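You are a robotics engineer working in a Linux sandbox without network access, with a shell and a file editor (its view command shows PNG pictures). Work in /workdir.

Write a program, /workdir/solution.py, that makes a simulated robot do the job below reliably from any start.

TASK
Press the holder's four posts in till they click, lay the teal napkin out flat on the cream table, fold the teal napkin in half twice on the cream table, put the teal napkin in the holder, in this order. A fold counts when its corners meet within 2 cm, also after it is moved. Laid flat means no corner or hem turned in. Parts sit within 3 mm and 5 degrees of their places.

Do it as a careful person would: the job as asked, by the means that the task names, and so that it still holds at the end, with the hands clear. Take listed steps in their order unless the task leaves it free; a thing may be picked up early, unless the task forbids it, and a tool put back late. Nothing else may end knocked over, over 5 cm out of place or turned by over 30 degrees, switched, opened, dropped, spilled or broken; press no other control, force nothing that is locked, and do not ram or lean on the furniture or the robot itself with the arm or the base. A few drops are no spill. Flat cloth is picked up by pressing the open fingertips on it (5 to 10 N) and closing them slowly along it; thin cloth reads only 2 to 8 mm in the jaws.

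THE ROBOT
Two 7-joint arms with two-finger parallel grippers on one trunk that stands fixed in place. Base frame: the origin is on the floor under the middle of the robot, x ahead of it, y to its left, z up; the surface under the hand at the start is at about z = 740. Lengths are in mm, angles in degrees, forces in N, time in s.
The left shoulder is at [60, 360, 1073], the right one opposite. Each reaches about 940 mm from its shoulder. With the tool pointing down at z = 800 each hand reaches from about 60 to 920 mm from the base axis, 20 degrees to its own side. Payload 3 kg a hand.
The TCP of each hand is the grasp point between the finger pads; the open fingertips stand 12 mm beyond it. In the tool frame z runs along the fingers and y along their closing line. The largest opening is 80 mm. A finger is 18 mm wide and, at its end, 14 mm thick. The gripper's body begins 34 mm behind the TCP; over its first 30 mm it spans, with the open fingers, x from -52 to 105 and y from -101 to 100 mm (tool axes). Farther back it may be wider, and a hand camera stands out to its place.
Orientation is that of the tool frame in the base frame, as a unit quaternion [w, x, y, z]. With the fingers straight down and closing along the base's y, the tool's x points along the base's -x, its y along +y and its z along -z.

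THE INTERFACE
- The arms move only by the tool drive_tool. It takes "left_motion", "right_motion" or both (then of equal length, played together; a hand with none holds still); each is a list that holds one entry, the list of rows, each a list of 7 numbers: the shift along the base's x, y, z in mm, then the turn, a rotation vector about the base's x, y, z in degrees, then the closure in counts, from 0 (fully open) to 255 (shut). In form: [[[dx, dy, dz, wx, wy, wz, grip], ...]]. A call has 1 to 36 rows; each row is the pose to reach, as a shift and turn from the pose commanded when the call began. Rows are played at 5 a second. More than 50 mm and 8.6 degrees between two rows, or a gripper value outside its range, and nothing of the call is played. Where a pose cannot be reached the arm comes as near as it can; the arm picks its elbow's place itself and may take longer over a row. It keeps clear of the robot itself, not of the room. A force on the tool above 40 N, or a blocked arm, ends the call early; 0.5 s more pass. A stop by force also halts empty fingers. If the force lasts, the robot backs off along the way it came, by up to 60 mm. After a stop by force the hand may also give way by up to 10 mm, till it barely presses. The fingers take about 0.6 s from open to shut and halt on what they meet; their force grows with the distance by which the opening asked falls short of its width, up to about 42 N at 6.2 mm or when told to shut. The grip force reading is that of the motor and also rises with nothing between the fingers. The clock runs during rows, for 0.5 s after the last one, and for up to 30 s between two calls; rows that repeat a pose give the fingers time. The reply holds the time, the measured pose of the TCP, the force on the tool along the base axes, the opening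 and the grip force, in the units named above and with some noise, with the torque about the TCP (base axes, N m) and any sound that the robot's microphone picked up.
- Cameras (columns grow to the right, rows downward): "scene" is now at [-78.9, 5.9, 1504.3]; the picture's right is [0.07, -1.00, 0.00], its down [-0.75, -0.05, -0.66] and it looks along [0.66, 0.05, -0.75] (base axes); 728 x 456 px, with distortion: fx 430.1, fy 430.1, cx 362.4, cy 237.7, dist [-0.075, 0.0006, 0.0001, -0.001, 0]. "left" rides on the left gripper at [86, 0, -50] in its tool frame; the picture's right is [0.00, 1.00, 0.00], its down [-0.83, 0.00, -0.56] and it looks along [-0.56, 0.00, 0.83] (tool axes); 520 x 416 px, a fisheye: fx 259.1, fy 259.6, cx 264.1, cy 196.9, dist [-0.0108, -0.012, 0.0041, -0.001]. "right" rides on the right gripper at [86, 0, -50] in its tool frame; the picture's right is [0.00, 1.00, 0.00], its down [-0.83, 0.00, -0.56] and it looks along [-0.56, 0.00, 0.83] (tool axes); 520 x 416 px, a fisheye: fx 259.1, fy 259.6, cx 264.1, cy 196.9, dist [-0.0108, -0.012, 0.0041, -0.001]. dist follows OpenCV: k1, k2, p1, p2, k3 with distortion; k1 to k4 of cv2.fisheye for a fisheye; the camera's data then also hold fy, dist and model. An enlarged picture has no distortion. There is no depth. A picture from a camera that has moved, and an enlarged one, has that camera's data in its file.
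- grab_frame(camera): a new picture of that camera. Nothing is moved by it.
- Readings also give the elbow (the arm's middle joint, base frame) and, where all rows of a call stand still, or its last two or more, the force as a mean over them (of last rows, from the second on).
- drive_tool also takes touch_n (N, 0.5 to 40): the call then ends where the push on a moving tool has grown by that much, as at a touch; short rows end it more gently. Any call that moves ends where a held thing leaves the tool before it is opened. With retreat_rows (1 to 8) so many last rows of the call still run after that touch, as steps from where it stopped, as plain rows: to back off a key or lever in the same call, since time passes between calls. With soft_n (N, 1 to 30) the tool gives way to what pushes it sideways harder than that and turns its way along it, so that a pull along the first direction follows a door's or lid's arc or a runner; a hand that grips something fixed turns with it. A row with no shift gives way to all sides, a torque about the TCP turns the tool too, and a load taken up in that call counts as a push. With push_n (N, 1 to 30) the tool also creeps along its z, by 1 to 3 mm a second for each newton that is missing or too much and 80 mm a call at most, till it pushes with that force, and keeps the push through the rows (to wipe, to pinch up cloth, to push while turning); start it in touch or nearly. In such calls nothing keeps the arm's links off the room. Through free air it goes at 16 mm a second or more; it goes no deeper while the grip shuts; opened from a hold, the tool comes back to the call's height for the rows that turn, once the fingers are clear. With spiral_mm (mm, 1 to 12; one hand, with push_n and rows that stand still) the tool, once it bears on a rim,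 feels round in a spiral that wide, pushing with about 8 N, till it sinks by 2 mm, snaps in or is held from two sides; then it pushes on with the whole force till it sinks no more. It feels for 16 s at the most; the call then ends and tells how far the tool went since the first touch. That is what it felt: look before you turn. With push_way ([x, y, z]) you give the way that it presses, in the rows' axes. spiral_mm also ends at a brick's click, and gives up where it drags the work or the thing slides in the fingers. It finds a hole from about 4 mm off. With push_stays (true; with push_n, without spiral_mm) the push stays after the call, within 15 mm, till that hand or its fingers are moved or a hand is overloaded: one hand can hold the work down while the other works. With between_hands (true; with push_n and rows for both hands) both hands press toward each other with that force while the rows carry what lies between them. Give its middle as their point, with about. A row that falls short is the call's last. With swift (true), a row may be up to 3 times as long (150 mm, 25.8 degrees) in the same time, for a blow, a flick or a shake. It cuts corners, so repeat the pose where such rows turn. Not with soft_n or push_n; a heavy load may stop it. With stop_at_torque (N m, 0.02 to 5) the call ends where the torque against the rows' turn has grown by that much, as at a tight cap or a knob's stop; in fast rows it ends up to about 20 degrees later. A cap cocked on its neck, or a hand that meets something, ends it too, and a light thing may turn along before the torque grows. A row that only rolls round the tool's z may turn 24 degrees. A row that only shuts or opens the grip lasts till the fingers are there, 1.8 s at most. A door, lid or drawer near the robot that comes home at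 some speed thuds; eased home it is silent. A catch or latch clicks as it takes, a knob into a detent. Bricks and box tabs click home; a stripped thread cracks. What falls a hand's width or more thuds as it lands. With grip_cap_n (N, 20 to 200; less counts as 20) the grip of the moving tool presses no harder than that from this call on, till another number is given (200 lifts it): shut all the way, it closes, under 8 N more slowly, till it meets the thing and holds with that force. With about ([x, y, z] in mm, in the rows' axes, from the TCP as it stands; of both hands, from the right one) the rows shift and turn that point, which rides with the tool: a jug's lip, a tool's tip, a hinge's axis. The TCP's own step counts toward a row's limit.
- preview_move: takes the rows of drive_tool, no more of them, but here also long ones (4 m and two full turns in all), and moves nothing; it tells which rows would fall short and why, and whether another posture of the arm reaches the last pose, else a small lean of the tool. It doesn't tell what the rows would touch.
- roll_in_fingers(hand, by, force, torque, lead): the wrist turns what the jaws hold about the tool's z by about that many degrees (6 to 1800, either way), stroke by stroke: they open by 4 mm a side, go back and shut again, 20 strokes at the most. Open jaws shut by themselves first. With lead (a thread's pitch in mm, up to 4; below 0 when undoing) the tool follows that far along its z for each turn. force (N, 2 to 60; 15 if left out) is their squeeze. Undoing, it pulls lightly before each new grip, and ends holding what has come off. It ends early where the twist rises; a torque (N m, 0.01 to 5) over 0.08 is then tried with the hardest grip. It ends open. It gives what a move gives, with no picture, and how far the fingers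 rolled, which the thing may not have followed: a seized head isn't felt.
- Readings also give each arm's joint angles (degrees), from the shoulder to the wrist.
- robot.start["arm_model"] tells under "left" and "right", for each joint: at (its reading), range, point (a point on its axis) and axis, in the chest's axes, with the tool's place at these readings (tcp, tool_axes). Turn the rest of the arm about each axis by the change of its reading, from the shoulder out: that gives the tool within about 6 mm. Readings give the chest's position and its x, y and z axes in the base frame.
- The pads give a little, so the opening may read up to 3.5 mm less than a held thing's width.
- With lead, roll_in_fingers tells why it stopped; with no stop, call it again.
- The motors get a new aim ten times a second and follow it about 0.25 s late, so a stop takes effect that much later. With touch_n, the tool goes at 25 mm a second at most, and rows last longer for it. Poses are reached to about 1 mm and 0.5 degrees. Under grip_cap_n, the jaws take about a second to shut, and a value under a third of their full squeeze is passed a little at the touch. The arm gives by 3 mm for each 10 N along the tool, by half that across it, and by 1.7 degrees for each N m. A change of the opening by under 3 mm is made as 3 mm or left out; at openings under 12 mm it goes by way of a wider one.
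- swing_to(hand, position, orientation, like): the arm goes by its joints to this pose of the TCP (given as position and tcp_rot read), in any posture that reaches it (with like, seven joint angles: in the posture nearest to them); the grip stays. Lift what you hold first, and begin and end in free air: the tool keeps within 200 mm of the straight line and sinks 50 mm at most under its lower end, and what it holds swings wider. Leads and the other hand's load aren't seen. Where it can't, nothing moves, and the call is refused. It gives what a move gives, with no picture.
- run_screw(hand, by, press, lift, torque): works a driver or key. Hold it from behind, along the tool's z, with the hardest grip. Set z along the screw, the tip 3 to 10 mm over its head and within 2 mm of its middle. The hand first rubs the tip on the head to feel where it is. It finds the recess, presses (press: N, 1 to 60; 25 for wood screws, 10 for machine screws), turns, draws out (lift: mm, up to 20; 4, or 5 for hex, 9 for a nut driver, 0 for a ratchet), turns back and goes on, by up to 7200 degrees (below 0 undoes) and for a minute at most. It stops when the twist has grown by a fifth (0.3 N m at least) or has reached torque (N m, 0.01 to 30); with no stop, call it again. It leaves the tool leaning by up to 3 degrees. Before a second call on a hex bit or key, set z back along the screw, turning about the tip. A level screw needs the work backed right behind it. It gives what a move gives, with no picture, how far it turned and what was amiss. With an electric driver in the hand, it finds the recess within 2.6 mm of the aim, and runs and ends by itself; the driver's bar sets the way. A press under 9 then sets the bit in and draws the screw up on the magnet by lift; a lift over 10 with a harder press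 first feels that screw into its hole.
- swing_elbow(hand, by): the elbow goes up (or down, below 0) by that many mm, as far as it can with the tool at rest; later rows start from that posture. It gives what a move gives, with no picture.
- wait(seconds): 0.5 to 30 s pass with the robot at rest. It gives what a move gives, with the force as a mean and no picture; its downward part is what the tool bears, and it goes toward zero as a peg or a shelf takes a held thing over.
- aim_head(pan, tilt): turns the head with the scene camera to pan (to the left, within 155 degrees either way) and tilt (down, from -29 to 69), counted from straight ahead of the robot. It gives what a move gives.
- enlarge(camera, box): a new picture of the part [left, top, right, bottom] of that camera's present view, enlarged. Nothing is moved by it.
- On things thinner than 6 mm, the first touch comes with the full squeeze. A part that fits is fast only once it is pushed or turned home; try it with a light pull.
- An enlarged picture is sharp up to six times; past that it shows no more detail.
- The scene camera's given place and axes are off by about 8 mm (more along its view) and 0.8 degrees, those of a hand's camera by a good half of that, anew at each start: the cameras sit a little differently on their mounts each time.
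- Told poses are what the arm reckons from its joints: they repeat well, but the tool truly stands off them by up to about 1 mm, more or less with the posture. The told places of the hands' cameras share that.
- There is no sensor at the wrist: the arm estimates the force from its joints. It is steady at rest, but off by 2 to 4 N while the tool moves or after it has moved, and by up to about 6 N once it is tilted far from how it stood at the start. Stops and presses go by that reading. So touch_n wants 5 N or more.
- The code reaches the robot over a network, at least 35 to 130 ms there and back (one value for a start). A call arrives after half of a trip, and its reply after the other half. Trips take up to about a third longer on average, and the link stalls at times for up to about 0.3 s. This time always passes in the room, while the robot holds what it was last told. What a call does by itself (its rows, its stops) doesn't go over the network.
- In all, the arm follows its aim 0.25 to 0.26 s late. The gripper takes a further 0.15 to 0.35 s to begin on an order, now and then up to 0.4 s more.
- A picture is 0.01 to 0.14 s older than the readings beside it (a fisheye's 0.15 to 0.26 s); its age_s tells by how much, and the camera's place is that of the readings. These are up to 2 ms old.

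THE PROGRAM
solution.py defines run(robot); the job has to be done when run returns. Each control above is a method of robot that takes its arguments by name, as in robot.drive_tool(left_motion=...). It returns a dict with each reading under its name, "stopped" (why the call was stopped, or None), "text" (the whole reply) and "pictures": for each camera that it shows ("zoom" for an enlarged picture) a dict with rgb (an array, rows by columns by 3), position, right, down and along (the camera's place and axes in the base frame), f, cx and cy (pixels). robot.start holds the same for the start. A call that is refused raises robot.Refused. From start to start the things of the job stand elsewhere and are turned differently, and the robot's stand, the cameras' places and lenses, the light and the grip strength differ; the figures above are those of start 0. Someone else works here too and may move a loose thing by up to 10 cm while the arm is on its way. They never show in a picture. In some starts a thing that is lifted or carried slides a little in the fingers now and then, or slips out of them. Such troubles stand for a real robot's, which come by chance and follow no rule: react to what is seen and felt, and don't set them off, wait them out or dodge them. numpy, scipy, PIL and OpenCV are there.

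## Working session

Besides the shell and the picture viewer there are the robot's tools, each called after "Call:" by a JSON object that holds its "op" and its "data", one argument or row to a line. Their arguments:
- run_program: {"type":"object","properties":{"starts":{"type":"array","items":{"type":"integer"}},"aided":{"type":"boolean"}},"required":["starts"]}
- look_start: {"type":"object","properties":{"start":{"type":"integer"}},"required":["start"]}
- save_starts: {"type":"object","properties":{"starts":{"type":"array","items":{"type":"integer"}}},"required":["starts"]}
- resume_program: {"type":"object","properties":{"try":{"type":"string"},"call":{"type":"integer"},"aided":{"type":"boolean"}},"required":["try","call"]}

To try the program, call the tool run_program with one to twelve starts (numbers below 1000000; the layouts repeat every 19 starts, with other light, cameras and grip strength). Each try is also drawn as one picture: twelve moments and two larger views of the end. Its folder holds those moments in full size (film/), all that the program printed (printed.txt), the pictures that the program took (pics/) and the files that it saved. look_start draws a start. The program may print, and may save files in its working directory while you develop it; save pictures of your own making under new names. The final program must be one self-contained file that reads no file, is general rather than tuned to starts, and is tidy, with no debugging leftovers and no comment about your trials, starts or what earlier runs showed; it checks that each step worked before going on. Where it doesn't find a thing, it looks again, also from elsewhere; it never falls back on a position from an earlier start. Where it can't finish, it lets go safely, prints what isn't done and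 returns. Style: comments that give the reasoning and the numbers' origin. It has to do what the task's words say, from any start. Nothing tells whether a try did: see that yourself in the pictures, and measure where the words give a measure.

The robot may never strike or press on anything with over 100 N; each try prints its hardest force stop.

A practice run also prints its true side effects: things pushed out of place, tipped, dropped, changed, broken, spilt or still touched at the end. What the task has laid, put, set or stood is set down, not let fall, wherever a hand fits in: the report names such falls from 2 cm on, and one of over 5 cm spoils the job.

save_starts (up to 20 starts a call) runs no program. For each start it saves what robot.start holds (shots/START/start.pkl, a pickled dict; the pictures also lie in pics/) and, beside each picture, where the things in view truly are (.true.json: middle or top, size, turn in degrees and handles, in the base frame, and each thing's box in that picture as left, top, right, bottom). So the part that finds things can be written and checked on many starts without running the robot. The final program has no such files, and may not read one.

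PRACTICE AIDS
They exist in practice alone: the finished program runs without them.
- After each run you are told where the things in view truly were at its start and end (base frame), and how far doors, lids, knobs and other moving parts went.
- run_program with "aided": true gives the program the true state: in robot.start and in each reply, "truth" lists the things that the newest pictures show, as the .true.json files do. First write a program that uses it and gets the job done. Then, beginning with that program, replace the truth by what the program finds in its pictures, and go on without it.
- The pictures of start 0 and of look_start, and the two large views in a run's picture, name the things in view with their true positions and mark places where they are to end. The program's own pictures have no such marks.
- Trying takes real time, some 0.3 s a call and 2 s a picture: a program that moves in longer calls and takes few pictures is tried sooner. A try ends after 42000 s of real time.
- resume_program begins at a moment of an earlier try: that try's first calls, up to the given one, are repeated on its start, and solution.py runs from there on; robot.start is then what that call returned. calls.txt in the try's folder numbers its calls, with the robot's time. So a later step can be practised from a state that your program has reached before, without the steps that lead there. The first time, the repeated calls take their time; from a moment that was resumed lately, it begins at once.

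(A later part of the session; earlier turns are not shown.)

View /workdir/v/a.png

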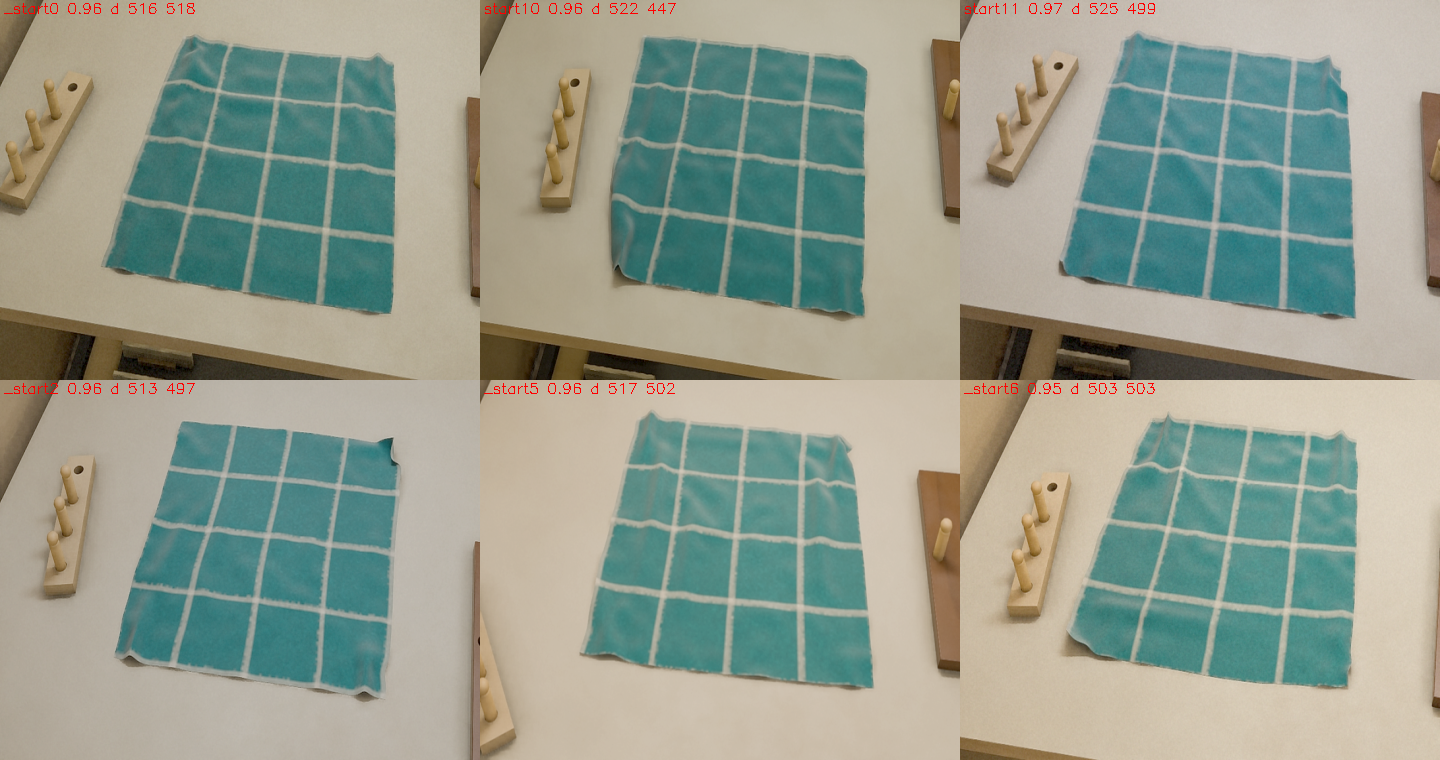

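```bash
cd /workdir; cat > /tmp/f1.py <<'E'
import pickle,glob,numpy as np,sys
np.set_printoptions(precision=0,suppress=True,linewidth=200)
for r in sorted(glob.glob('runs/0[345]*')):
    try: D=[d for d in pickle.load(open(r+'/seen.pkl','rb')) if d['camera']=='scene' and d['truth']]
    except Exception as e: continue
    for a,b in zip(D,D[1:]):
        if b['tag'] in('fold_first','fold_second','loaded'):
            A=np.array(a['truth']['own_corners']); C=np.array(b['truth']['own_corners']); d=lambda C,i,j:np.linalg.norm(C[i]-C[j])
            if b['tag']=='fold_first':
                if d(C,0,1)<d(C,1,2): P=[(0,1),(3,2)]
                else: P=[(0,3),(1,2)]
                u=C[P[1][0]]-C[P[0][0]]; u[2]=0; u/=np.linalg.norm(u); v=np.array([-u[1],u[0],0])
                e=[np.array([(C[j]-C[i])@u,(C[j]-C[i])@v,(C[j]-C[i])[2]]) for i,j in P]
                print(r[5:],'F1 diag',round(d(A,0,2)),round(d(A,1,3)),'->',*e)
            else:
                print(r[5:],'   ',b['tag'],round(max(d(C,i,j) for i in range(4) for j in range(4))),(C-C.mean(0)).round().astype(int).tolist())
E
python3 /tmp/f1.py
```

```text
039_start9     loaded 19 [[1, -2, -2], [11, 2, 4], [-7, -2, 2], [-6, 0, -2]]
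040_start9     loaded 19 [[6, 5, -1], [5, -3, 3], [-11, -4, -1], [-1, 2, -1]]
041_start9     loaded 17 [[-3, 0, -2], [4, -6, 1], [8, 6, 2], [-8, 0, -2]]
052_start0 F1 diag 524 516 -> [  9. -16.   0.] [12. -1. -4.]
052_start0 F1 diag 523 521 -> [ 12. -38.   1.] [  6. -27.   0.]
052_start0     fold_second 47 [[2, 8, 0], [-15, -29, 0], [3, 11, 0], [10, 11, 0]]
052_start0 F1 diag 525 516 -> [  4. -17.  -1.] [ 11. -12.  -6.]
052_start0     fold_second 25 [[14, 4, -2], [8, -2, 6], [-10, 0, -2], [-10, -2, -2]]
052_start0 F1 diag 527 521 -> [17.  9.  0.] [20. 13. -8.]
052_start0 F1 diag 523 516 -> [11.  9.  0.] [14. 13. -4.]
052_start10 F1 diag 525 517 -> [37. -9.  0.] [ 27.   8. -14.]
052_start10 F1 diag 517 516 -> [  3. -25.  -8.] [ 17.  -4. -10.]
052_start11 F1 diag 526 517 -> [24. 10.  0.] [ 20. -22.  -1.]
052_start11     fold_second 85 [[3, 16, 0], [22, 20, 0], [-32, -46, 0], [8, 10, 0]]
052_start11 F1 diag 519 498 -> [18. -8. -2.] [ 23. -16.   6.]
052_start11 F1 diag 526 511 -> [10. 16. -7.] [21. -3. -1.]
052_start11     fold_second 26 [[7, 3, 8], [14, 4, -2], [-10, -1, -4], [-10, -6, -4]]
052_start17 F1 diag 525 517 -> [ 8. 35.  0.] [ 4. 32. -3.]
052_start17 F1 diag 526 519 -> [ 21. -13.   0.] [10. -3.  0.]
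052_start17     fold_second 40 [[-14, -22, -1], [3, 2, 1], [3, 14, 1], [7, 6, 0]]
052_start17 F1 diag 525 522 -> [14. 14.  0.] [9. 0. 0.]
052_start17     fold_second 27 [[-10, -12, 0], [1, 8, 0], [7, 10, 0], [2, -6, 0]]
052_start17 F1 diag 528 514 -> [13. 12.  0.] [16. -1.  0.]
052_start17     fold_second 39 [[-14, -18, 0], [2, 6, 0], [8, 14, 0], [3, -3, 0]]
052_start17 F1 diag 525 515 -> [11.  7.  1.] [ 18. -16.   0.]
052_start17     fold_second 27 [[9, 10, -1], [10, 6, -3], [-9, -6, -3], [-9, -8, 7]]
052_start6 F1 diag 527 513 -> [ 6. -8. -1.] [12. -1. -1.]
052_start6     fold_second 144 [[29, 65, 0], [29, 56, 0], [-38, -50, 0], [-21, -70, 0]]
052_start6 F1 diag 525 508 -> [ 16. -21.   0.] [13. -4.  0.]
052_start6 F1 diag 519 513 -> [9. 5. 1.] [19. 11.  0.]
052_start6 F1 diag 525 512 -> [19. -1.  2.] [12. -5.  1.]
052_start6 F1 diag 524 515 -> [-7. -4.  0.] [-5. 25.  2.]
052_start6     fold_second 25 [[1, 4, 1], [-14, -8, 0], [3, 8, 0], [10, -3, 0]]
```

```bash
cd /workdir; for r in runs/052_start{0,6,10,11,17}; do echo $r; grep -B9 -E "SEE fold_(first|second)" $r/log.txt | grep -E "centring|hang|SEE fold|pinch" | sed -E 's/<\[/</g; s/yaw//g; s/lean \[[^]]*\]//g; s/open [0-9.]* top [0-9]*//; s/off .* F/F/; s/\[[ 0-9.-]*\] [0-9]+ [0-9]+ fill.*\|/|/' | cut -c1-150 | head -24; done
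```

```text
runs/052_start0
  centring ([-1.5, -3.6], 'border ok')
  pinch <618.6 310.3 752. ]  -93 > <601.7 -18.7 752. ]  87 > F [9.8 7.6] w [2.2, 2.4] t 902.5
  hang [1.9, 2.4] |  hems 369 13 366 27 diag 381 354 z [795 789 785 775]
SEE fold_first |  hems 373 13 376 18 diag 385 364 z [741 745 741 741] t 924
  centring ([1.3, 2.8], 'border ok')
  pinch <617.2 298.8 752. ]  -90 > <617.8 -35.  752. ]  90 > F [9.5 9.5] w [1.9, 2.2] t 1332.2
  hang [1.9, 2.2] |  hems 368 22 367 24 diag 378 358 z [793 810 792 774]
SEE fold_first |  hems 377 27 371 40 diag 384 367 z [741 741 741 742] t 1354
  centring ([0.8, 1.9], 'border ok')
  pinch <539.7 163.8 752. ]  -48 > <645.9  49.5 752. ]  132 > F [8.  8.9] w [2.6, 2.9] t 1450.1
  hang [2.4, 2.9] |  hems 47 40 26 4 diag 24 49 z [788 779 795 791]
SEE fold_second |  hems 41 44 7 9 diag 3 47 z [741 741 741 741] t 1471
  centring ([-1.6, -1.9], 'border ok')
  pinch <600.5 299.  752. ]  -90 > <601.6 -32.4 752. ]  90 > F [8.5 9.3] w [1.9, 1.9] t 2109.0
  hang [1.9, 1.9] |  hems 366 13 369 19 diag 378 358 z [790 793 788 773]
SEE fold_first |  hems 370 17 376 18 diag 381 366 z [742 747 741 741] t 2131
  centring ([3.6, 0.2], 'border ok')
  pinch <545.5 167.2 752. ]  -48 > <647.8  49.4 752. ]  132 > F [ 9.1 10.1] w [2.9, 2.4] t 2150.2
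  hang [2.9, 2.4] |  hems 18 21 18 17 diag 22 29 z [789 796 775 773]
SEE fold_second |  hems 12 20 3 25 diag 24 19 z [742 750 743 743] t 2171
  centring ([-1.0, -2.3], 'border ok')
  pinch <616.5 305.4 752. ]  -93 > <601.  -24.6 752. ]  87 > F [8.5 8.3] w [2.4, 1.9] t 2487.6
  hang [2.4, 1.9] |  hems 41 349 25 358 diag 380 328 z [789 788 788 776]
SEE fold_first |  hems 19 372 25 370 diag 389 353 z [741 741 742 750] t 2509
runs/052_start6
  centring ([-2.7, -7.4], 'border ok')
  pinch <570.7 287.3 752. ]  -92 > <557.6 -43.6 752. ]  88 > F [6.9 9.8] w [2.1, 2.1] t 1642.8
  hang [2.1, 2.1] |  hems 370 19 360 55 diag 383 349 z [793 779 773 780]
SEE fold_first |  hems 371 12 377 10 diag 383 365 z [742 742 741 741] t 1665
  centring ([5.3, -0.5], 'border ok')
  pinch <531.8 174.3 752. ]  -51 > <625.5  49.4 752. ]  129 > F [7.8 9.1] w [8.1, 2.4] t 1729.6
  hang [7.8, 2.4] |  hems 20 108 22 112 diag 101 120 z [779 794 729 734]
SEE fold_second |  hems 9 125 26 144 diag 133 136 z [741 741 741 741] t 1751
  centring ([1.9, 5.2], 'border ok')
  pinch <608.7 295.7 752. ]  -90 > <609.3 -32.6 752. ]  90 > F [10.8  8. ] w [2.1, 2.4] t 2562.7
  hang [2.1, 2.4] |  hems 366 20 370 20 diag 383 353 z [790 796 790 775]
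SEE fold_first |  hems 375 14 372 27 diag 388 359 z [741 741 741 741] t 2584
  centring ([-0.7, -2.1], 'border ok')
  pinch <600.3 292.2 752. ]  -89 > <608.4 -34.3 752. ]  91 > F [8.1 9. ] w [2.1, 2.1] t 3117.2
  hang [2.1, 2.1] |  hems 359 22 366 15 diag 378 347 z [793 778 788 794]
SEE fold_first |  hems 365 22 375 10 diag 384 356 z [741 741 741 742] t 3139
  centring ([3.7, 0.9], 'border ok')
  pinch <615.5 307.5 752. ]  -92 > <607.3 -21.8 752. ]  88 > F [10.   8.8] w [2.1, 2.1] t 4394.5
  hang [2.1, 2.1] |  hems 23 366 18 368 diag 384 350 z [778 779 789 781]
SEE fold_first |  hems 19 368 13 375 diag 387 357 z [741 743 742 741] t 4416
  centring ([-2.9, -0.4], 'border ok')
  pinch <603.3 300.  752. ]  -91 > <600.5 -29.1 752. ]  89 > F [8.9 8.2] w [11.1, 2.1] t 5097.9
  hang [2.4, 2.1] |  hems 15 367 30 366 diag 364 369 z [789 791 776 804]
SEE fold_first |  hems 8 374 26 372 diag 367 378 z [741 741 743 741] t 5120
runs/052_start10
  centring ([-0.6, -3.0], 'border ok')
  pinch <598.2 249.  752. ]  -90 > <600.2 -82.5 752. ]  90 > F [9.5 7.8] w [2.0, 2.0] t 2408.5
  hang [2.0, 2.0] |  hems 364 28 371 38 diag 391 344 z [792 783 790 760]
SEE fold_first |  hems 370 32 361 38 diag 397 333 z [741 755 741 741] t 2431
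  centring ([-4.0, -3.5], 'border ok')
  pinch <612.9 256.8 752. ]  -92 > <602.5 -76.9 752. ]  88 > F [8.3 7.7] w [2.0, 2.2] t 3895.4
  hang [2.0, 2.2] |  hems 362 18 374 23 diag 377 359 z [794 796 788 773]
SEE fold_first |  hems 364 20 379 26 diag 381 362 z [749 751 741 741] t 3918
runs/052_start11
  centring ([-0.6, 2.0], 'border ok')
  pinch <616.4 252.6 752. ]  -90 > <619.9 -77.1 752. ]  90 > F [9.  9.9] w [2.0, 2.0] t 1262.3
  hang [2.0, 2.0] |  hems 29 367 28 372 diag 393 345 z [790 778 790 773]
SEE fold_first |  hems 25 372 30 374 diag 395 351 z [741 741 744 745] t 1284
  centring ([-11.8, 0.0], 'border ok')
  pinch <581.4 107.  752. ]  -51 > <688.4  -7.1 752. ]  129 > F [9.6 8.7] w [3.0, 2.8] t 1303.1
  hang [3.0, 2.8] |  hems 17 85 65 12 diag 76 22 z [791 808 751 788]
SEE fold_second |  hems 19 85 69 7 diag 70 17 z [741 741 741 741] t 1325
  centring ([1.0, -6.8], 'BORDER WRONG')
  pinch <676.5 266.3 752. ]  -95 > <649.5 -64.4 752. ]  85 > F [7.7 7.9] w [2.0, 2.0] t 1801.7
  hang [2.0, 2.0] |  hems 365 34 361 24 diag 382 345 z [784 772 792 797]
SEE fold_first |  hems 357 29 362 20 diag 380 338 z [744 741 747 742] t 1823
  centring ([-3.1, 1.3], 'border ok')
  pinch <647.9 248.4 752. ]  -89 > <651.3 -82.7 752. ]  91 > F [9.5 8.9] w [2.0, 2.5] t 2274.9
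  hang [2.0, 2.5] |  hems 360 20 371 25 diag 379 352 z [792 779 774 776]
SEE fold_first |  hems 366 22 378 20 diag 388 356 z [748 742 741 741] t 2297
  centring ([-3.4, 3.1], 'border ok')
  pinch <589.5 112.1 752. ]  -51 > <692.1  -5.6 752. ]  129 > F [11.3  9.8] w [3.0, 3.0] t 2314.7
  hang [3.0, 3.0] |  hems 21 25 16 24 diag 33 27 z [794 797 772 774]
SEE fold_second |  hems 12 25 5 23 diag 21 26 z [753 743 741 741] t 2336
runs/052_start17
  centring ([8.6, 5.3], 'BORDER WRONG')
  pinch <626.4 235.2 752. ]  -91 > <620.5 -92.5 752. ]  89 > F [9.7 7.4] w [2.0, 2.0] t 859.2
  hang [2.0, 2.0] |  hems 372 31 364 31 diag 378 360 z [763 759 788 791]
SEE fold_first |  hems 373 32 369 36 diag 378 366 z [741 744 741 741] t 881
  centring ([-1.3, 1.0], 'border ok')
  pinch <622.8 246.9 752. ]  -89 > <626.9 -83.8 752. ]  91 > F [8.9 8.2] w [2.0, 2.0] t 1642.0
  hang [2.0, 2.0] |  hems 372 10 363 24 diag 382 354 z [793 777 774 779]
SEE fold_first |  hems 378 11 368 24 diag 388 358 z [741 741 741 741] t 1666
  centring ([-13.1, -10.0], 'BORDER WRONG')
  pinch <583.9 113.6 752. ]  -49 > <687.7  -2.8 752. ]  131 > F [9.5 8.9] w [2.6, 2.6] t 1692.7
  hang [2.6, 2.6] |  hems 25 16 8 29 diag 35 10 z [772 793 793 791]
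SEE fold_second |  hems 29 12 9 35 diag 40 6 z [741 743 743 742] t 1715
  centring ([-0.6, -1.1], 'border ok')
  pinch <624.5 243.  752. ]  -90 > <626.2 -85.5 752. ]  90 > F [7.6 9.6] w [2.3, 2.0] t 2482.8
  hang [2.3, 2.0] |  hems 22 367 12 373 diag 384 356 z [787 774 793 789]
SEE fold_first |  hems 20 372 9 377 diag 386 363 z [741 741 741 741] t 2505
  centring ([4.3, -2.9], 'border ok')
  pinch <600.5 121.2 752. ]  -51 > <693.   -4.6 752. ]  129 > F [10.2  6.5] w [3.0, 3.0] t 2524.8
  hang [2.6, 3.0] |  hems 26 25 16 24 diag 28 33 z [783 800 789 789]
SEE fold_second |  hems 23 6 17 13 diag 27 15 z [741 741 741 741] t 2547
  centring ([2.9, -0.5], 'border ok')
  pinch <664.5 246.3 752. ]  -91 > <663.8 -84.7 752. ]  89 > F [10.8  8.6] w [2.3, 2.3] t 3438.3
  hang [2.3, 2.3] |  hems 31 371 20 371 diag 390 352 z [788 774 793 790]
SEE fold_first |  hems 17 377 16 372 diag 389 360 z [741 741 741 741] t 3461
```

```bash
cd /workdir; sed -n '1,7p;17,19p' src/z26.py > src/zlib.py; cat src/zlib.py > src/z31.py; cat >> src/z31.py <<'E'
def rel(n,C,hand,angle):
    F=np.array([at(heading(angle),0),at(heading(angle+90),0),UP]); return [(F@(c-n.rig.pose(hand).p)).astype(int).tolist() for c in C]
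def hang_lay(n,hand,pose,way_angle,end,lean1,hang=245.,length=262.,lead=90.,jaws=64.):
    H,rig=n.hands,n.rig; u=heading(way_angle); p=rig.pose(hand)
    P=lambda xy,z:{hand:Pose(at(xy,TOUCH_Z+z),p.yaw,lean1)}
    H.carry([P(p.p[:2]-60*unit(lean1) if np.any(lean1) else p.p[:2],200),P(end-(length+lead)*u,hang+45)],120,rest=6)
    log(' hang',rig.width(hand),rel(n,kp(n,'hang'),hand,way_angle)); v=rig.look('scene'); keep(n.room,'hang',rig.enlarge(v,[rig.pose(hand).p+[a,b,c] for a in(-150,150) for b in (-150,150) for c in (-300,0)]))
    H.carry([P(end-b*u,z) for b,z in ((length+lead,hang+5),(length-25,hang-50),(55,34),(22,12),(0,10))],110)
    log(' down',rel(n,kp(n,'down'),hand,way_angle))
    H.let_go({hand:jaws/2*u}); C=kp(n,'after'); errs('after',C,[(1,0),(2,0),(3,0)],way_angle)
def run(robot):
    room=Room(robot); restore(room); room.in_block=[1,2,3]; n=Napkin(room); rig=room.rig; H=n.hands
    o=n.see('s1'); C=tc(n,'scene')[:,:2]; s=np.argsort(-C[:,1]); u=unit(C[s[:2]].mean(0)-C[s[2:]].mean(0)); a=-left_of(u)
    m=C.mean(0); W=np.max((o.points[np.abs((o.points-m)@u)<30]-m)@a); place=m+(W-12)*a
    hand='left'; pose=tilted(at(place,TABLE_Z+dip(15)),angle_of(a),-15); pins={hand:Pinch(place,angle_of(a),64.,push=9)}
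    H.hover(pins,{hand:pose}); kp(n,'fhover'); H.pinch({hand:pose}); log(' held',rel(n,kp(n,'held'),hand,angle_of(u)))
    hang_lay(n,hand,pose,angle_of(u),np.array([620.,215.]),30*a)
    for k in range(2):
        o=n.see('fold'); C=tc(n,'scene')[:,:2]; m=C.mean(0); tip=o.points[np.argmax(np.linalg.norm(o.points-m,axis=1))]; u=unit(tip-m); a=-left_of(u)
        place=tip-14*u; pose=tilted(at(place,TOUCH_Z),angle_of(a),0); pins={hand:Pinch(place,angle_of(a),44.,-22*u)}
        H.hover(pins,{hand:pose}); kp(n,'fhover'); H.pinch({hand:pose}); log(' held',rel(n,kp(n,'held'),hand,angle_of(u)))
        hang_lay(n,hand,pose,angle_of(u),np.array([620.,215.]),0*a,jaws=44.)
    n.see('fold')
E
python3 src/build.py z31.py state=055_start11
```

```text
2339 lines
```

Call:
{"op": "resume_program", "data": {
  "try": "060_start11",
  "call": 247,
  "aided": true
}}

```text
start 11: the program ran to its end; ended at 503 s after 71 calls; force stops 0; side effects: none; picture: runs/071_start11/film.png
truly, at the start (base frame, mm): napkin holder middle [669.0, -214.0, 749.0], turned -94.0 degrees; beech post middle [608.0, 372.0, 778.0], turned -101.0 degrees; beech post middle [657.0, 362.0, 778.0], turned -101.0 degrees; beech post middle [706.0, 352.0, 778.0], turned -101.0 degrees; beech post middle [755.0, 342.0, 778.0], turned -101.0 degrees; teal napkin middle [649.0, 181.0, 763.0], its own corners [[565.0, 176.0, 741.0], [666.0, 65.0, 741.0], [644.0, 150.0, 794.0], [603.0, 307.0, 741.0]], 20% lying open; cream table top [770.0, 20.0, 740.0], turned -90.0 degrees; holder top [669.0, -214.0, 758.0], turned -94.0 degrees; drilled block middle [682.0, 357.0, 749.0], turned -101.0 degrees
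truly, at the end (base frame, mm): napkin holder middle [658.0, -333.0, 749.0], turned -92.0 degrees; beech post middle [608.0, 373.0, 778.0], turned -101.0 degrees; beech post middle [657.0, 363.0, 778.0], turned -101.0 degrees; beech post middle [706.0, 354.0, 778.0], turned -99.0 degrees; beech post middle [661.0, -211.0, 779.0], turned -120.0 degrees; teal napkin middle [573.0, 130.0, 747.0], its own corners [[593.0, -2.0, 741.0], [537.0, 51.0, 741.0], [480.0, 37.0, 741.0], [518.0, 8.0, 741.0]], 29% lying open; cream table top [770.0, 20.0, 740.0], turned -90.0 degrees; holder top [658.0, -333.0, 758.0], turned -92.0 degrees
```

```bash
cd /workdir; cat runs/071_start11/log.txt; python3 /tmp/seq.py 071_start11 s1,fhover,held,hang,down,after,fold 7 0.55
```

```text
SEE s1 [584. 100.  87.] 367 181 fill 0.938 cell 0.0 area 62 C 2 | open 0.5 top 760 hems 13 372 7 376 diag 375 374 z [741 752 744 741] t 396
  pinch <[663.  101.9 753.9] yaw -3 lean [-15.    0.7]> off [ 0.9 -0.8  1.1] F [9.5] w [2.2] t 414.6
 held [[182, 143, -23], [178, 137, -12], [-185, 154, -18], [-186, 161, -23]]
 hang 2.2 [[32, -20, -243], [19, 6, -232], [-44, 11, -251], [-29, 10, -257]]
 down [[-218, 7, -22], [-184, 27, -23], [-218, 74, -22], [-221, 69, -22]]
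SEE fold [604. 106.  33.] 223 187 fill 0.713 cell 0.0 area 30 C 0 | open 0.25 top 772 hems 38 59 6 62 diag 67 57 z [741 740 741 741] t 434
  pinch <[633.  217.4 752. ] yaw -18 lean [ 0. -0.]> off [ 0.9 -0.2  2.3] F [6.8] w [3.0] t 448.7
 held [[-195, -39, -24], [-169, -12, -25], [-210, 28, -24], [-215, 18, -24]]
 hang 3.0 [[22, -26, -234], [35, 24, -205], [-27, 4, -231], [5, 20, -249]]
 down [[-217, -37, -21], [-184, 22, -22], [-209, 70, -21], [-229, 40, -21]]
SEE fold [584. 112.  34.] 233 186 fill 0.788 cell 0.0 area 34 C 0 | open 0.28 top 774 hems 69 55 37 78 diag 109 48 z [741 740 741 741] t 468
  pinch <[630.7 225.8 752. ] yaw -26 lean [ 0. -0.]> off [0.8 0.  2.1] F [6.6] w [2.2] t 483.0
 held [[-202, -65, -24], [-180, -1, -25], [-213, 44, -24], [-227, 8, -24]]
 hang 2.2 [[1, -38, -234], [26, 22, -210], [-29, 30, -241], [3, 12, -249]]
 down [[-211, -69, -20], [-187, 4, -20], [-223, 48, -20], [-234, 3, -20]]
SEE fold [578. 113.  33.] 236 199 fill 0.768 cell 0.0 area 36 C 0 | open 0.29 top 770 hems 77 59 48 76 diag 120 47 z [741 741 741 741] t 502
```

View /workdir/v/a.png

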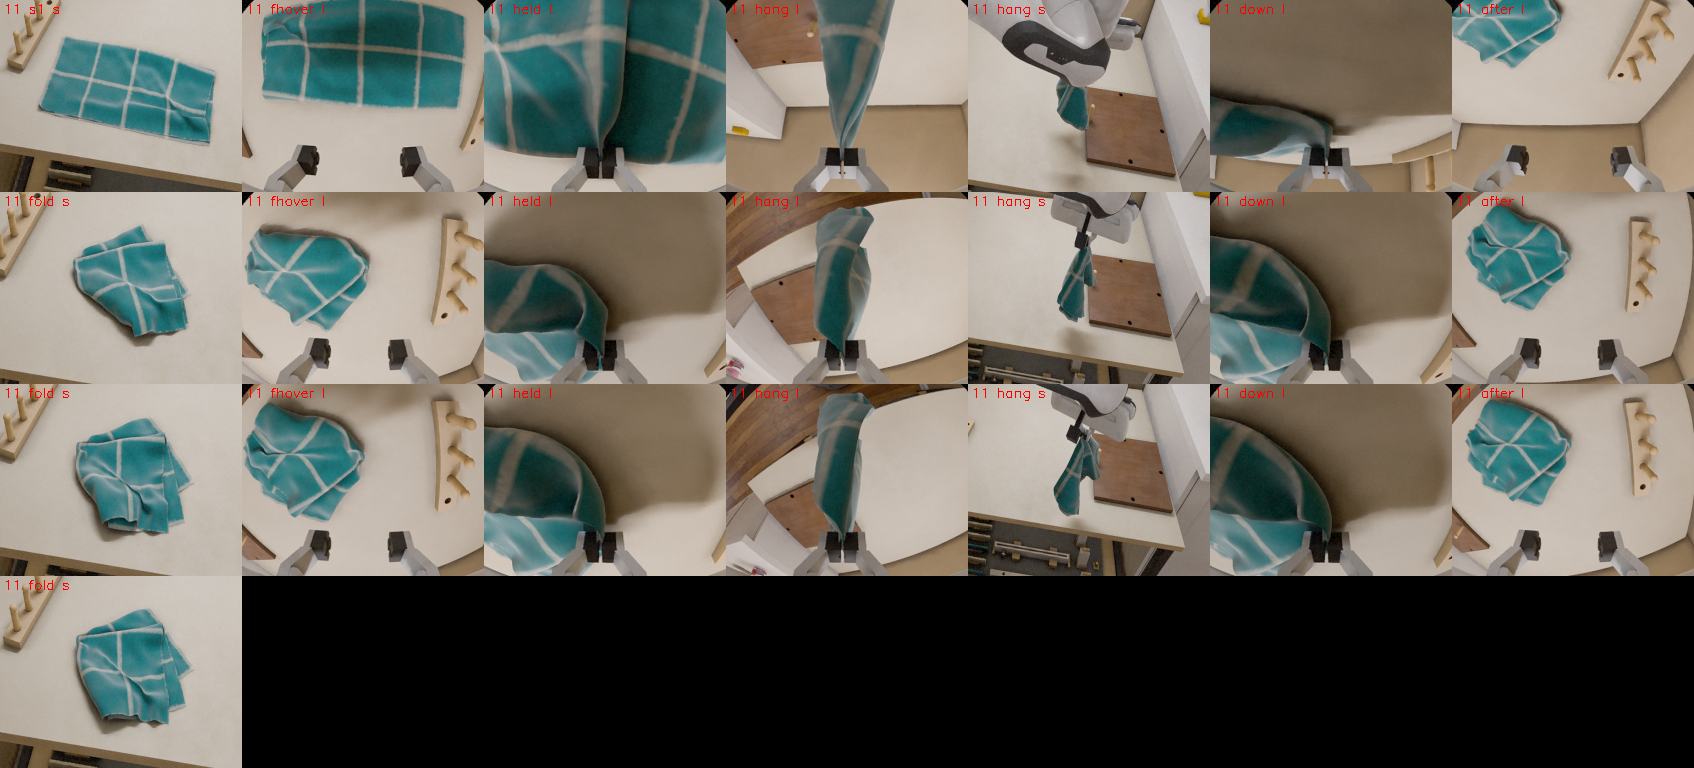

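```bash
cd /workdir; cat >> src/zlib.py <<'E'
def rel(n,C,hand,angle):
    F=np.array([at(heading(angle),0),at(heading(angle+90),0),UP]); return [(F@(c-n.rig.pose(hand).p)).astype(int).tolist() for c in C]
def strip_pairs(C):
    k=int(np.argmin(C[:,1])); d=np.linalg.norm(C-C[k],axis=1); s=np.argsort(d)
    return list(s[2:]),list(s[:2])
def spread4(tag,C,angle):
    F=np.array([at(heading(angle),0),at(heading(angle+90),0),UP]); log('ERR',tag,((C-C.mean(0))@F.T).round().astype(int).tolist(),'max',round(max(dist(p,q) for p in C for q in C)))
E
cat src/zlib.py > src/z32.py; cat >> src/z32.py <<'E'
def lay2(n,route,angle,jaws,first=0):
    H,rig=n.hands,n.rig
    way=route(Hold(H.poses())); H.carry(way[:5],120,rest=4); C=kp(n,'hang')
    log(' hang',[rig.width(h) for h in HANDS],rel(n,C,'left',angle))
    H.carry(way[5:],110); log(' down',rel(n,kp(n,'down'),'left',angle)); poses=H.poses()
    H.work_jaws(jaws,dict.fromkeys(HANDS,np.zeros(2)),6); kp(n,'open'); H.shift(50*UP,speed=60); rig.wait(2.)
    spread4('after',kp(n,'after'),angle); return poses
def fold2(n,middle,angle=0.,jaws=78.,inset=9.,cin=14.,push=9,off=0.):
    H,rig=n.hands,n.rig; o=n.see('s1'); C=tc(n,'scene'); free,held=strip_pairs(C[:,:2])
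    u=unit((C[free].mean(0)-C[held].mean(0))[:2]); a=left_of(u); low=[max(p,key=lambda k:C[k,:2]@a) for p in (held,free)]
    A=C[low][:,:2].mean(0); A=A+(C[:,:2].mean(0)-A)@u*u+off*u; W=np.max((A-o.points)@a)
    P={h:Pinch(c,angle_of(a),jaws,push=push,tilts=(15,8,0)) for h,c in (('right',A-inset*a),('left',A-(W-cin)*a))}
    route=lambda hold:sum(n.lay_way(hold,middle+73*heading(angle),angle,NAPKIN/2-5,FOLD_HANG),[])
    poses=H.plan(P,route); log('FOLD2',jaws,inset,push,'W',W,'t',rig.now['time_s'])
    if poses is None or not H.hover(P,poses): log('no plan'); return None
    kp(n,'fhover'); log(' before',rel(n,C,'left',angle_of(u))); held_=H.pinch(poses); C=kp(n,'held'); log(' held',rel(n,C,'left',angle_of(u)))
    if not held_: H.let_go(); return None
    poses=lay2(n,route,angle,30.)
    for k in range(2):
        n.see('fold')
        poses={h:p.moved(at(4*heading(angle),0)).at_height(TABLE_Z+dip(15)+4) for h,p in poses.items()}
        H.hover({h:Pinch(p.p[:2],0,40.,push=0) for h,p in poses.items()},poses); H.descend(poses); kp(n,'fhover')
        H.work_jaws(0.,dict.fromkeys(HANDS,np.zeros(2)),8); H.shift(15*UP,speed=60); log(' regrip',[rig.width(h) for h in HANDS],rel(n,kp(n,'held'),'left',angle))
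        poses=lay2(n,route,angle,30.)
    n.see('fold')
def run(robot):
    room=Room(robot); restore(room); room.in_block=[1,2,3]; n=Napkin(room); rig=room.rig
    fold2(n,np.array([590.,110.]))
E
python3 src/build.py z32.py state=055_start11
```

```text
2351 lines
```

Call:
{"op": "resume_program", "data": {
  "try": "060_start11",
  "call": 247,
  "aided": true
}}

```text
start 11: the program ran to its end; ended at 533 s after 86 calls; force stops 0; side effects: none; picture: runs/072_start11/film.png
truly, at the start (base frame, mm): napkin holder middle [669.0, -214.0, 749.0], turned -94.0 degrees; beech post middle [608.0, 372.0, 778.0], turned -101.0 degrees; beech post middle [657.0, 362.0, 778.0], turned -101.0 degrees; beech post middle [706.0, 352.0, 778.0], turned -101.0 degrees; beech post middle [755.0, 342.0, 778.0], turned -101.0 degrees; teal napkin middle [649.0, 181.0, 763.0], its own corners [[565.0, 176.0, 741.0], [666.0, 65.0, 741.0], [644.0, 150.0, 794.0], [603.0, 307.0, 741.0]], 20% lying open; cream table top [770.0, 20.0, 740.0], turned -90.0 degrees; holder top [669.0, -214.0, 758.0], turned -94.0 degrees; drilled block middle [682.0, 357.0, 749.0], turned -101.0 degrees
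truly, at the end (base frame, mm): napkin holder middle [658.0, -333.0, 749.0], turned -92.0 degrees; beech post middle [608.0, 373.0, 778.0], turned -101.0 degrees; beech post middle [657.0, 363.0, 778.0], turned -101.0 degrees; beech post middle [706.0, 354.0, 778.0], turned -99.0 degrees; beech post middle [661.0, -211.0, 779.0], turned -120.0 degrees; teal napkin middle [539.0, 34.0, 756.0], its own corners [[546.0, 42.0, 741.0], [512.0, 20.0, 780.0], [530.0, -76.0, 741.0], [539.0, -46.0, 741.0]], 19% lying open; cream table top [770.0, 20.0, 740.0], turned -90.0 degrees; holder top [658.0, -333.0, 758.0], turned -92.0 degrees
```

```bash
cd /workdir; cat runs/072_start11/log.txt; python3 /tmp/seq.py 072_start11 fhover,held,hang,down,open,after,fold 7 0.55 0..27
```

```text
SEE s1 [584. 100.  87.] 367 181 fill 0.938 cell 0.0 area 62 C 2 | open 0.5 top 760 hems 13 372 7 376 diag 375 374 z [741 752 744 741] t 396
FOLD2 78.0 9.0 9 W 187.86472820551066 t 396.2
 before [[188, 173, -148], [185, 166, -137], [-186, 167, -145], [-187, 173, -148]]
  pinch <[497.  109.2 753.9] yaw -3 lean [15.  -0.7]> <[661.7 102.  753.9] yaw -183 lean [-15.    0.7]> off [-0.3  0.4  2.4] [ 1.  -0.8  0.8] F [9.7 8.5] w [3.2, 2.5] t 425.4
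 held [[156, 174, -24], [150, 169, -13], [-148, 186, -24], [-159, 173, -24]]
 hang [2.5, 3.2] [[4, -174, -170], [-14, -172, -164], [7, -174, -170], [8, -157, -186]]
 down [[-156, -177, -19], [-151, -173, -7], [-140, -182, -19], [-170, -154, -18]]
ERR after [[-2, -5, -3], [3, -2, 9], [14, -10, -3], [-16, 18, -2]] max 41
SEE fold [603. 105.  -2.] 205 194 fill 0.87 cell 0.0 area 35 C 3 | open 0.26 top 765 hems 13 18 41 27 diag 17 30 z [741 753 741 742] t 452
 regrip [0.0, 3.5] [[-156, -179, -31], [-150, -177, -20], [-141, -184, -31], [-171, -156, -30]]
 hang [0.0, 3.5] [[-51, -197, -161], [-47, -176, -152], [-63, -193, -153], [-43, -203, -184]]
 down [[-130, -242, -16], [-121, -230, -4], [-122, -272, -18], [-148, -247, -14]]
ERR after [[0, 6, -4], [9, 18, 9], [8, -24, -5], [-18, 1, -1]] max 44
SEE fold [571.  55. -60.] 203 201 fill 0.89 cell 0.0 area 36 C 2 | open 0.28 top 765 hems 20 44 36 19 diag 31 33 z [742 755 741 745] t 492
 regrip [0.0, 8.0] [[-127, -245, -30], [-119, -233, -19], [-119, -274, -32], [-145, -249, -28]]
 hang [0.0, 8.2] [[113, -149, -215], [-64, -158, -151], [-18, -216, -169], [128, -236, -215]]
 down [[-116, -151, -19], [-146, -175, 19], [-132, -269, -19], [-123, -239, -19]]
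ERR after [[14, 57, -10], [-20, 35, 29], [-2, -61, -10], [7, -31, -10]] max 119
SEE fold [565.  33.  34.] 192 167 fill 0.708 cell 0.0 area 23 C 0 | open 0.19 top 804 hems 56 105 31 88 diag 119 81 z [741 780 741 741] t 533
```

View /workdir/v/a.png

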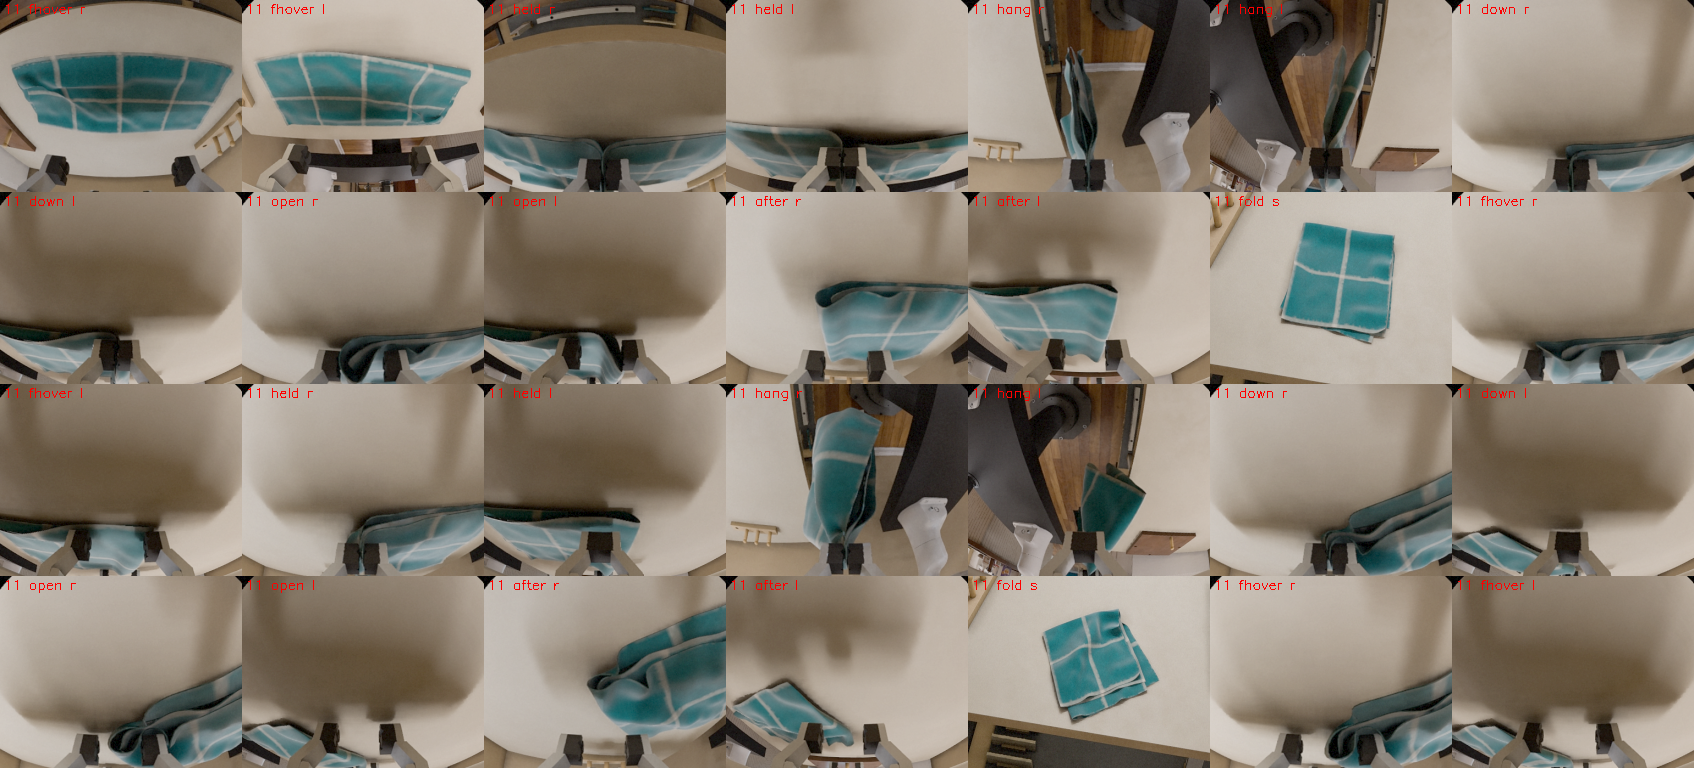

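```bash
cd /workdir; for r in 065 066 067 068 069; do echo $r; grep -v "SEE s0" runs/${r}_start11/log.txt | cut -c1-170 | head -9; done; sed -n 20,59p src/z29.py
```

```text
065
SFOLD 46.0 8.0 7 4 t 349.5
  pinch <[506.  249.1 752. ] yaw -90 lean [ 0. -0.]> <[507.  -92.9 752. ] yaw 90 lean [-0.  0.]> off [ 0.4 -0.3  1.5] [0.1 0.  2. ] F [17.9  7.8] w [2.0, 2.0] t 365.4
 held [[-14, 359, -20], [-10, -14, -25]]
 hang [2.0, 2.0] [[15, 362, -340], [-21, 359, -10], [-19, -14, -20], [12, -2, -335]]
  arc corr [-60.  13.] 0.8 [[-193, 365, -107], [-8, 359, -22], [-7, -13, -28], [-193, -6, -107]]
  over corr [0. 0.] 0.8 [[-79, 350, -72], [-12, 359, -19], [-7, -13, -27], [-79, -21, -72]]
ERR down [[42, 11, 5], [41, 7, 2]] max 383
ERR ironed [[25, 13, 0], [25, 2, 27]] max 379
ERR after [[26, 11, 9], [23, 1, 29]] max 377
066
SFOLD 46.0 24.0 7 4 t 349.5
no plan None [522.  249.1] [523.  -92.9] {'left': [(7.635130348292269, <[522.  249.1 752. ] yaw -90 lean [ 0. -0.]>), (10.364869651707732, <[522.  249.1 752. ] yaw 90 lea
067
SFOLD 46.0 24.0 7 4 t 349.5
no plan None [522.  249.1] [523.  -92.9] {'left': [(7.635130348292269, <[522.  249.1 752. ] yaw -90 lean [ 0. -0.]>), (10.364869651707732, <[522.  249.1 752. ] yaw 90 lea
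068
SFOLD 46.0 24.0 7 4 t 349.5
no plan None [522.1 239.1] [522.9 -82.9] {'left': [(7.518547147918273, <[522.1 239.1 752. ] yaw -90 lean [ 0. -0.]>), (10.481452852081729, <[522.1 239.1 752. ] yaw 90 lea
069
SFOLD 46.0 24.0 7 4 t 349.5
  pinch <[522.1 239.1 752. ] yaw -90 lean [ 0. -0.]> <[522.9 -82.9 752. ] yaw 90 lean [-0.  0.]> off [ 0.4 -0.   1.4] [-0.4 -0.6  2.1] F [5.4 5.6] w [1.8, 2.0] t 366.0
 held [[-30, 341, -12], [-29, -23, -25]]
 hang [1.8, 2.0] [[18, 351, -324], [-29, 337, -33], [-22, -24, -36], [11, -13, -319]]
  arc corr [-67.   2.] 0.5 [[-211, 356, -92], [-16, 338, -40], [-9, -21, -44], [-211, -14, -92]]
  over corr [0. 0.] 0.5 [[-92, 354, -66], [-19, 337, -41], [-8, -22, -44], [-92, -16, -66]]
ERR down [[57, -17, 1], [71, -4, 1]] max 381
ERR ironed [[56, -15, 0], [71, -9, 0]] max 379
ERR after [[56, -15, 1], [70, -9, 1]] max 379
    log('ERR',tag,[(F@(C[i]-C[j])).round().astype(int).tolist() for i,j in pairs],'max',round(max(dist(p,q) for p in C for q in C)))
def rel(n,C,angle,hand='right'):
    F=np.array([at(heading(angle),0),at(heading(angle+90),0),UP]); return [(F@(c-n.rig.pose(hand).p)).round().astype(int).tolist() for c in C]
def sfold(n,ends,u,hem,lower,pairs,jaws,foot,tilts,push=7,iron=4,over=8.,rim=0.,side=0.,angle=0.,L0=374.):
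    """ends: {hand: place on the edge}; lower(C,hold) -> (hem middle, angle)"""
    H,rig=n.hands,n.rig; bite=jaws+foot; L=L0-bite; held=[p[0] for p in pairs]
    P={h:Pinch(ends[h]+(foot+jaws/2)*u,angle_of(u)+90,jaws,jaws/2*u,push=push,tilts=tilts) for h in HANDS}
    route=lambda hold:s_way(hold,hem,angle,L,bite+rim,n.near)
    poses=H.plan(P,route); log('SFOLD',jaws,foot,push,iron,'t',rig.now['time_s'])
    if poses is None or not H.hover(P,poses): log('no plan',poses,P['left'].place,P['right'].place,{h:H.stances(h,p) for h,p in P.items()}); return False
    kp(n,'fhover'); ok=H.pinch(poses); log(' held',rel(n,kp(n,'held')[held],angle_of(u)))
    if not ok: H.let_go(); return False
    way=route(Hold(H.poses())); H.carry(way[:5],180); log(' hang',[rig.width(h) for h in HANDS],rel(n,kp(n,'hang'),angle))
    H.carry(way[5:-3],140); hold=Hold(H.poses())
    for tag,degs in (('arc',[140,152]),('over',None)):
        C=kp(n,tag); new,angle=lower(C,hold); new=new+side*heading(angle+90)
        log(' ',tag,'corr',(new-hem).round(),round(angle,1),rel(n,C,angle)); hem=new
        if degs: H.carry(arc(hold,hem,angle,L,bite+rim,degs),120)
    ah=heading(angle); mid=hem+(bite+rim)*ah
    H.carry([hold.poses(mid+4*ah,TOUCH_Z+32,angle),hold.poses(mid,TOUCH_Z+11,angle)],50)
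    errs('down',kp(n,'down'),pairs,angle); j=min(80.,jaws+over)
    H.press(iron,HANDS); H.work_jaws(j,dict.fromkeys(HANDS,-ah*j/2),10,push_n=iron,push_way=STRAIGHT_DOWN); errs('ironed',kp(n,'ironed'),pairs,angle)
    H.shift(40*UP,speed=60); H.shift(60*UP); errs('after',kp(n,'after'),pairs,angle)
    return n.see('fold')
def first(n,**k):
    C=tc(n,'scene')[:,:2]; s=np.argsort(C[:,0]); N=sorted(s[:2],key=lambda k:-C[k,1]); Fa=sorted(s[2:],key=lambda k:-C[k,1])
    a=unit(C[N[0]]-C[N[1]]); ends={h:C[i]-SIDE[h]*24*a for h,i in zip(HANDS,N)}
    lower=lambda C,hold:(C[Fa][:,:2].mean(0),angle_of((C[Fa[0]]-C[Fa[1]])[:2])-90)
    return sfold(n,ends,-left_of(a),np.array([555.,n.room.lane-5]),lower,list(zip(N,Fa)),tilts=(0,-15),**k)
def second(n,o,inset=14.,**k):
    C=tc(n,'scene')[:,:2]; s=np.argsort(C[:,1]); held,free=list(s[:2]),list(s[2:])
    u=unit(C[free].mean(0)-C[held].mean(0)); a=left_of(u); A=min(C[held]@u)*u+min(C[held]@a)*a; W=np.max((A-o.points)@a)
    ends={'right':A-inset*a,'left':A-(W-12)*a}
    def lower(C,hold):
        ah=heading(hold.angle); a=left_of(ah); F=C[free][:,:2]
        return (F@ah).mean()*ah+((F@a).max()+inset+hold.gap/2)*a,hold.angle
    return sfold(n,ends,u,np.array([500.,130.]),lower,[(held[0],free[0]),(held[1],free[0]),(free[1],free[0])],tilts=(8,15),**k)
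def run(robot):
    room=Room(robot); restore(room); room.in_block=[0,1,2,3]; n=Napkin(room); rig=room.rig
    o=first(n,jaws=46.,foot=24.,side=-7.,over=2.)
```

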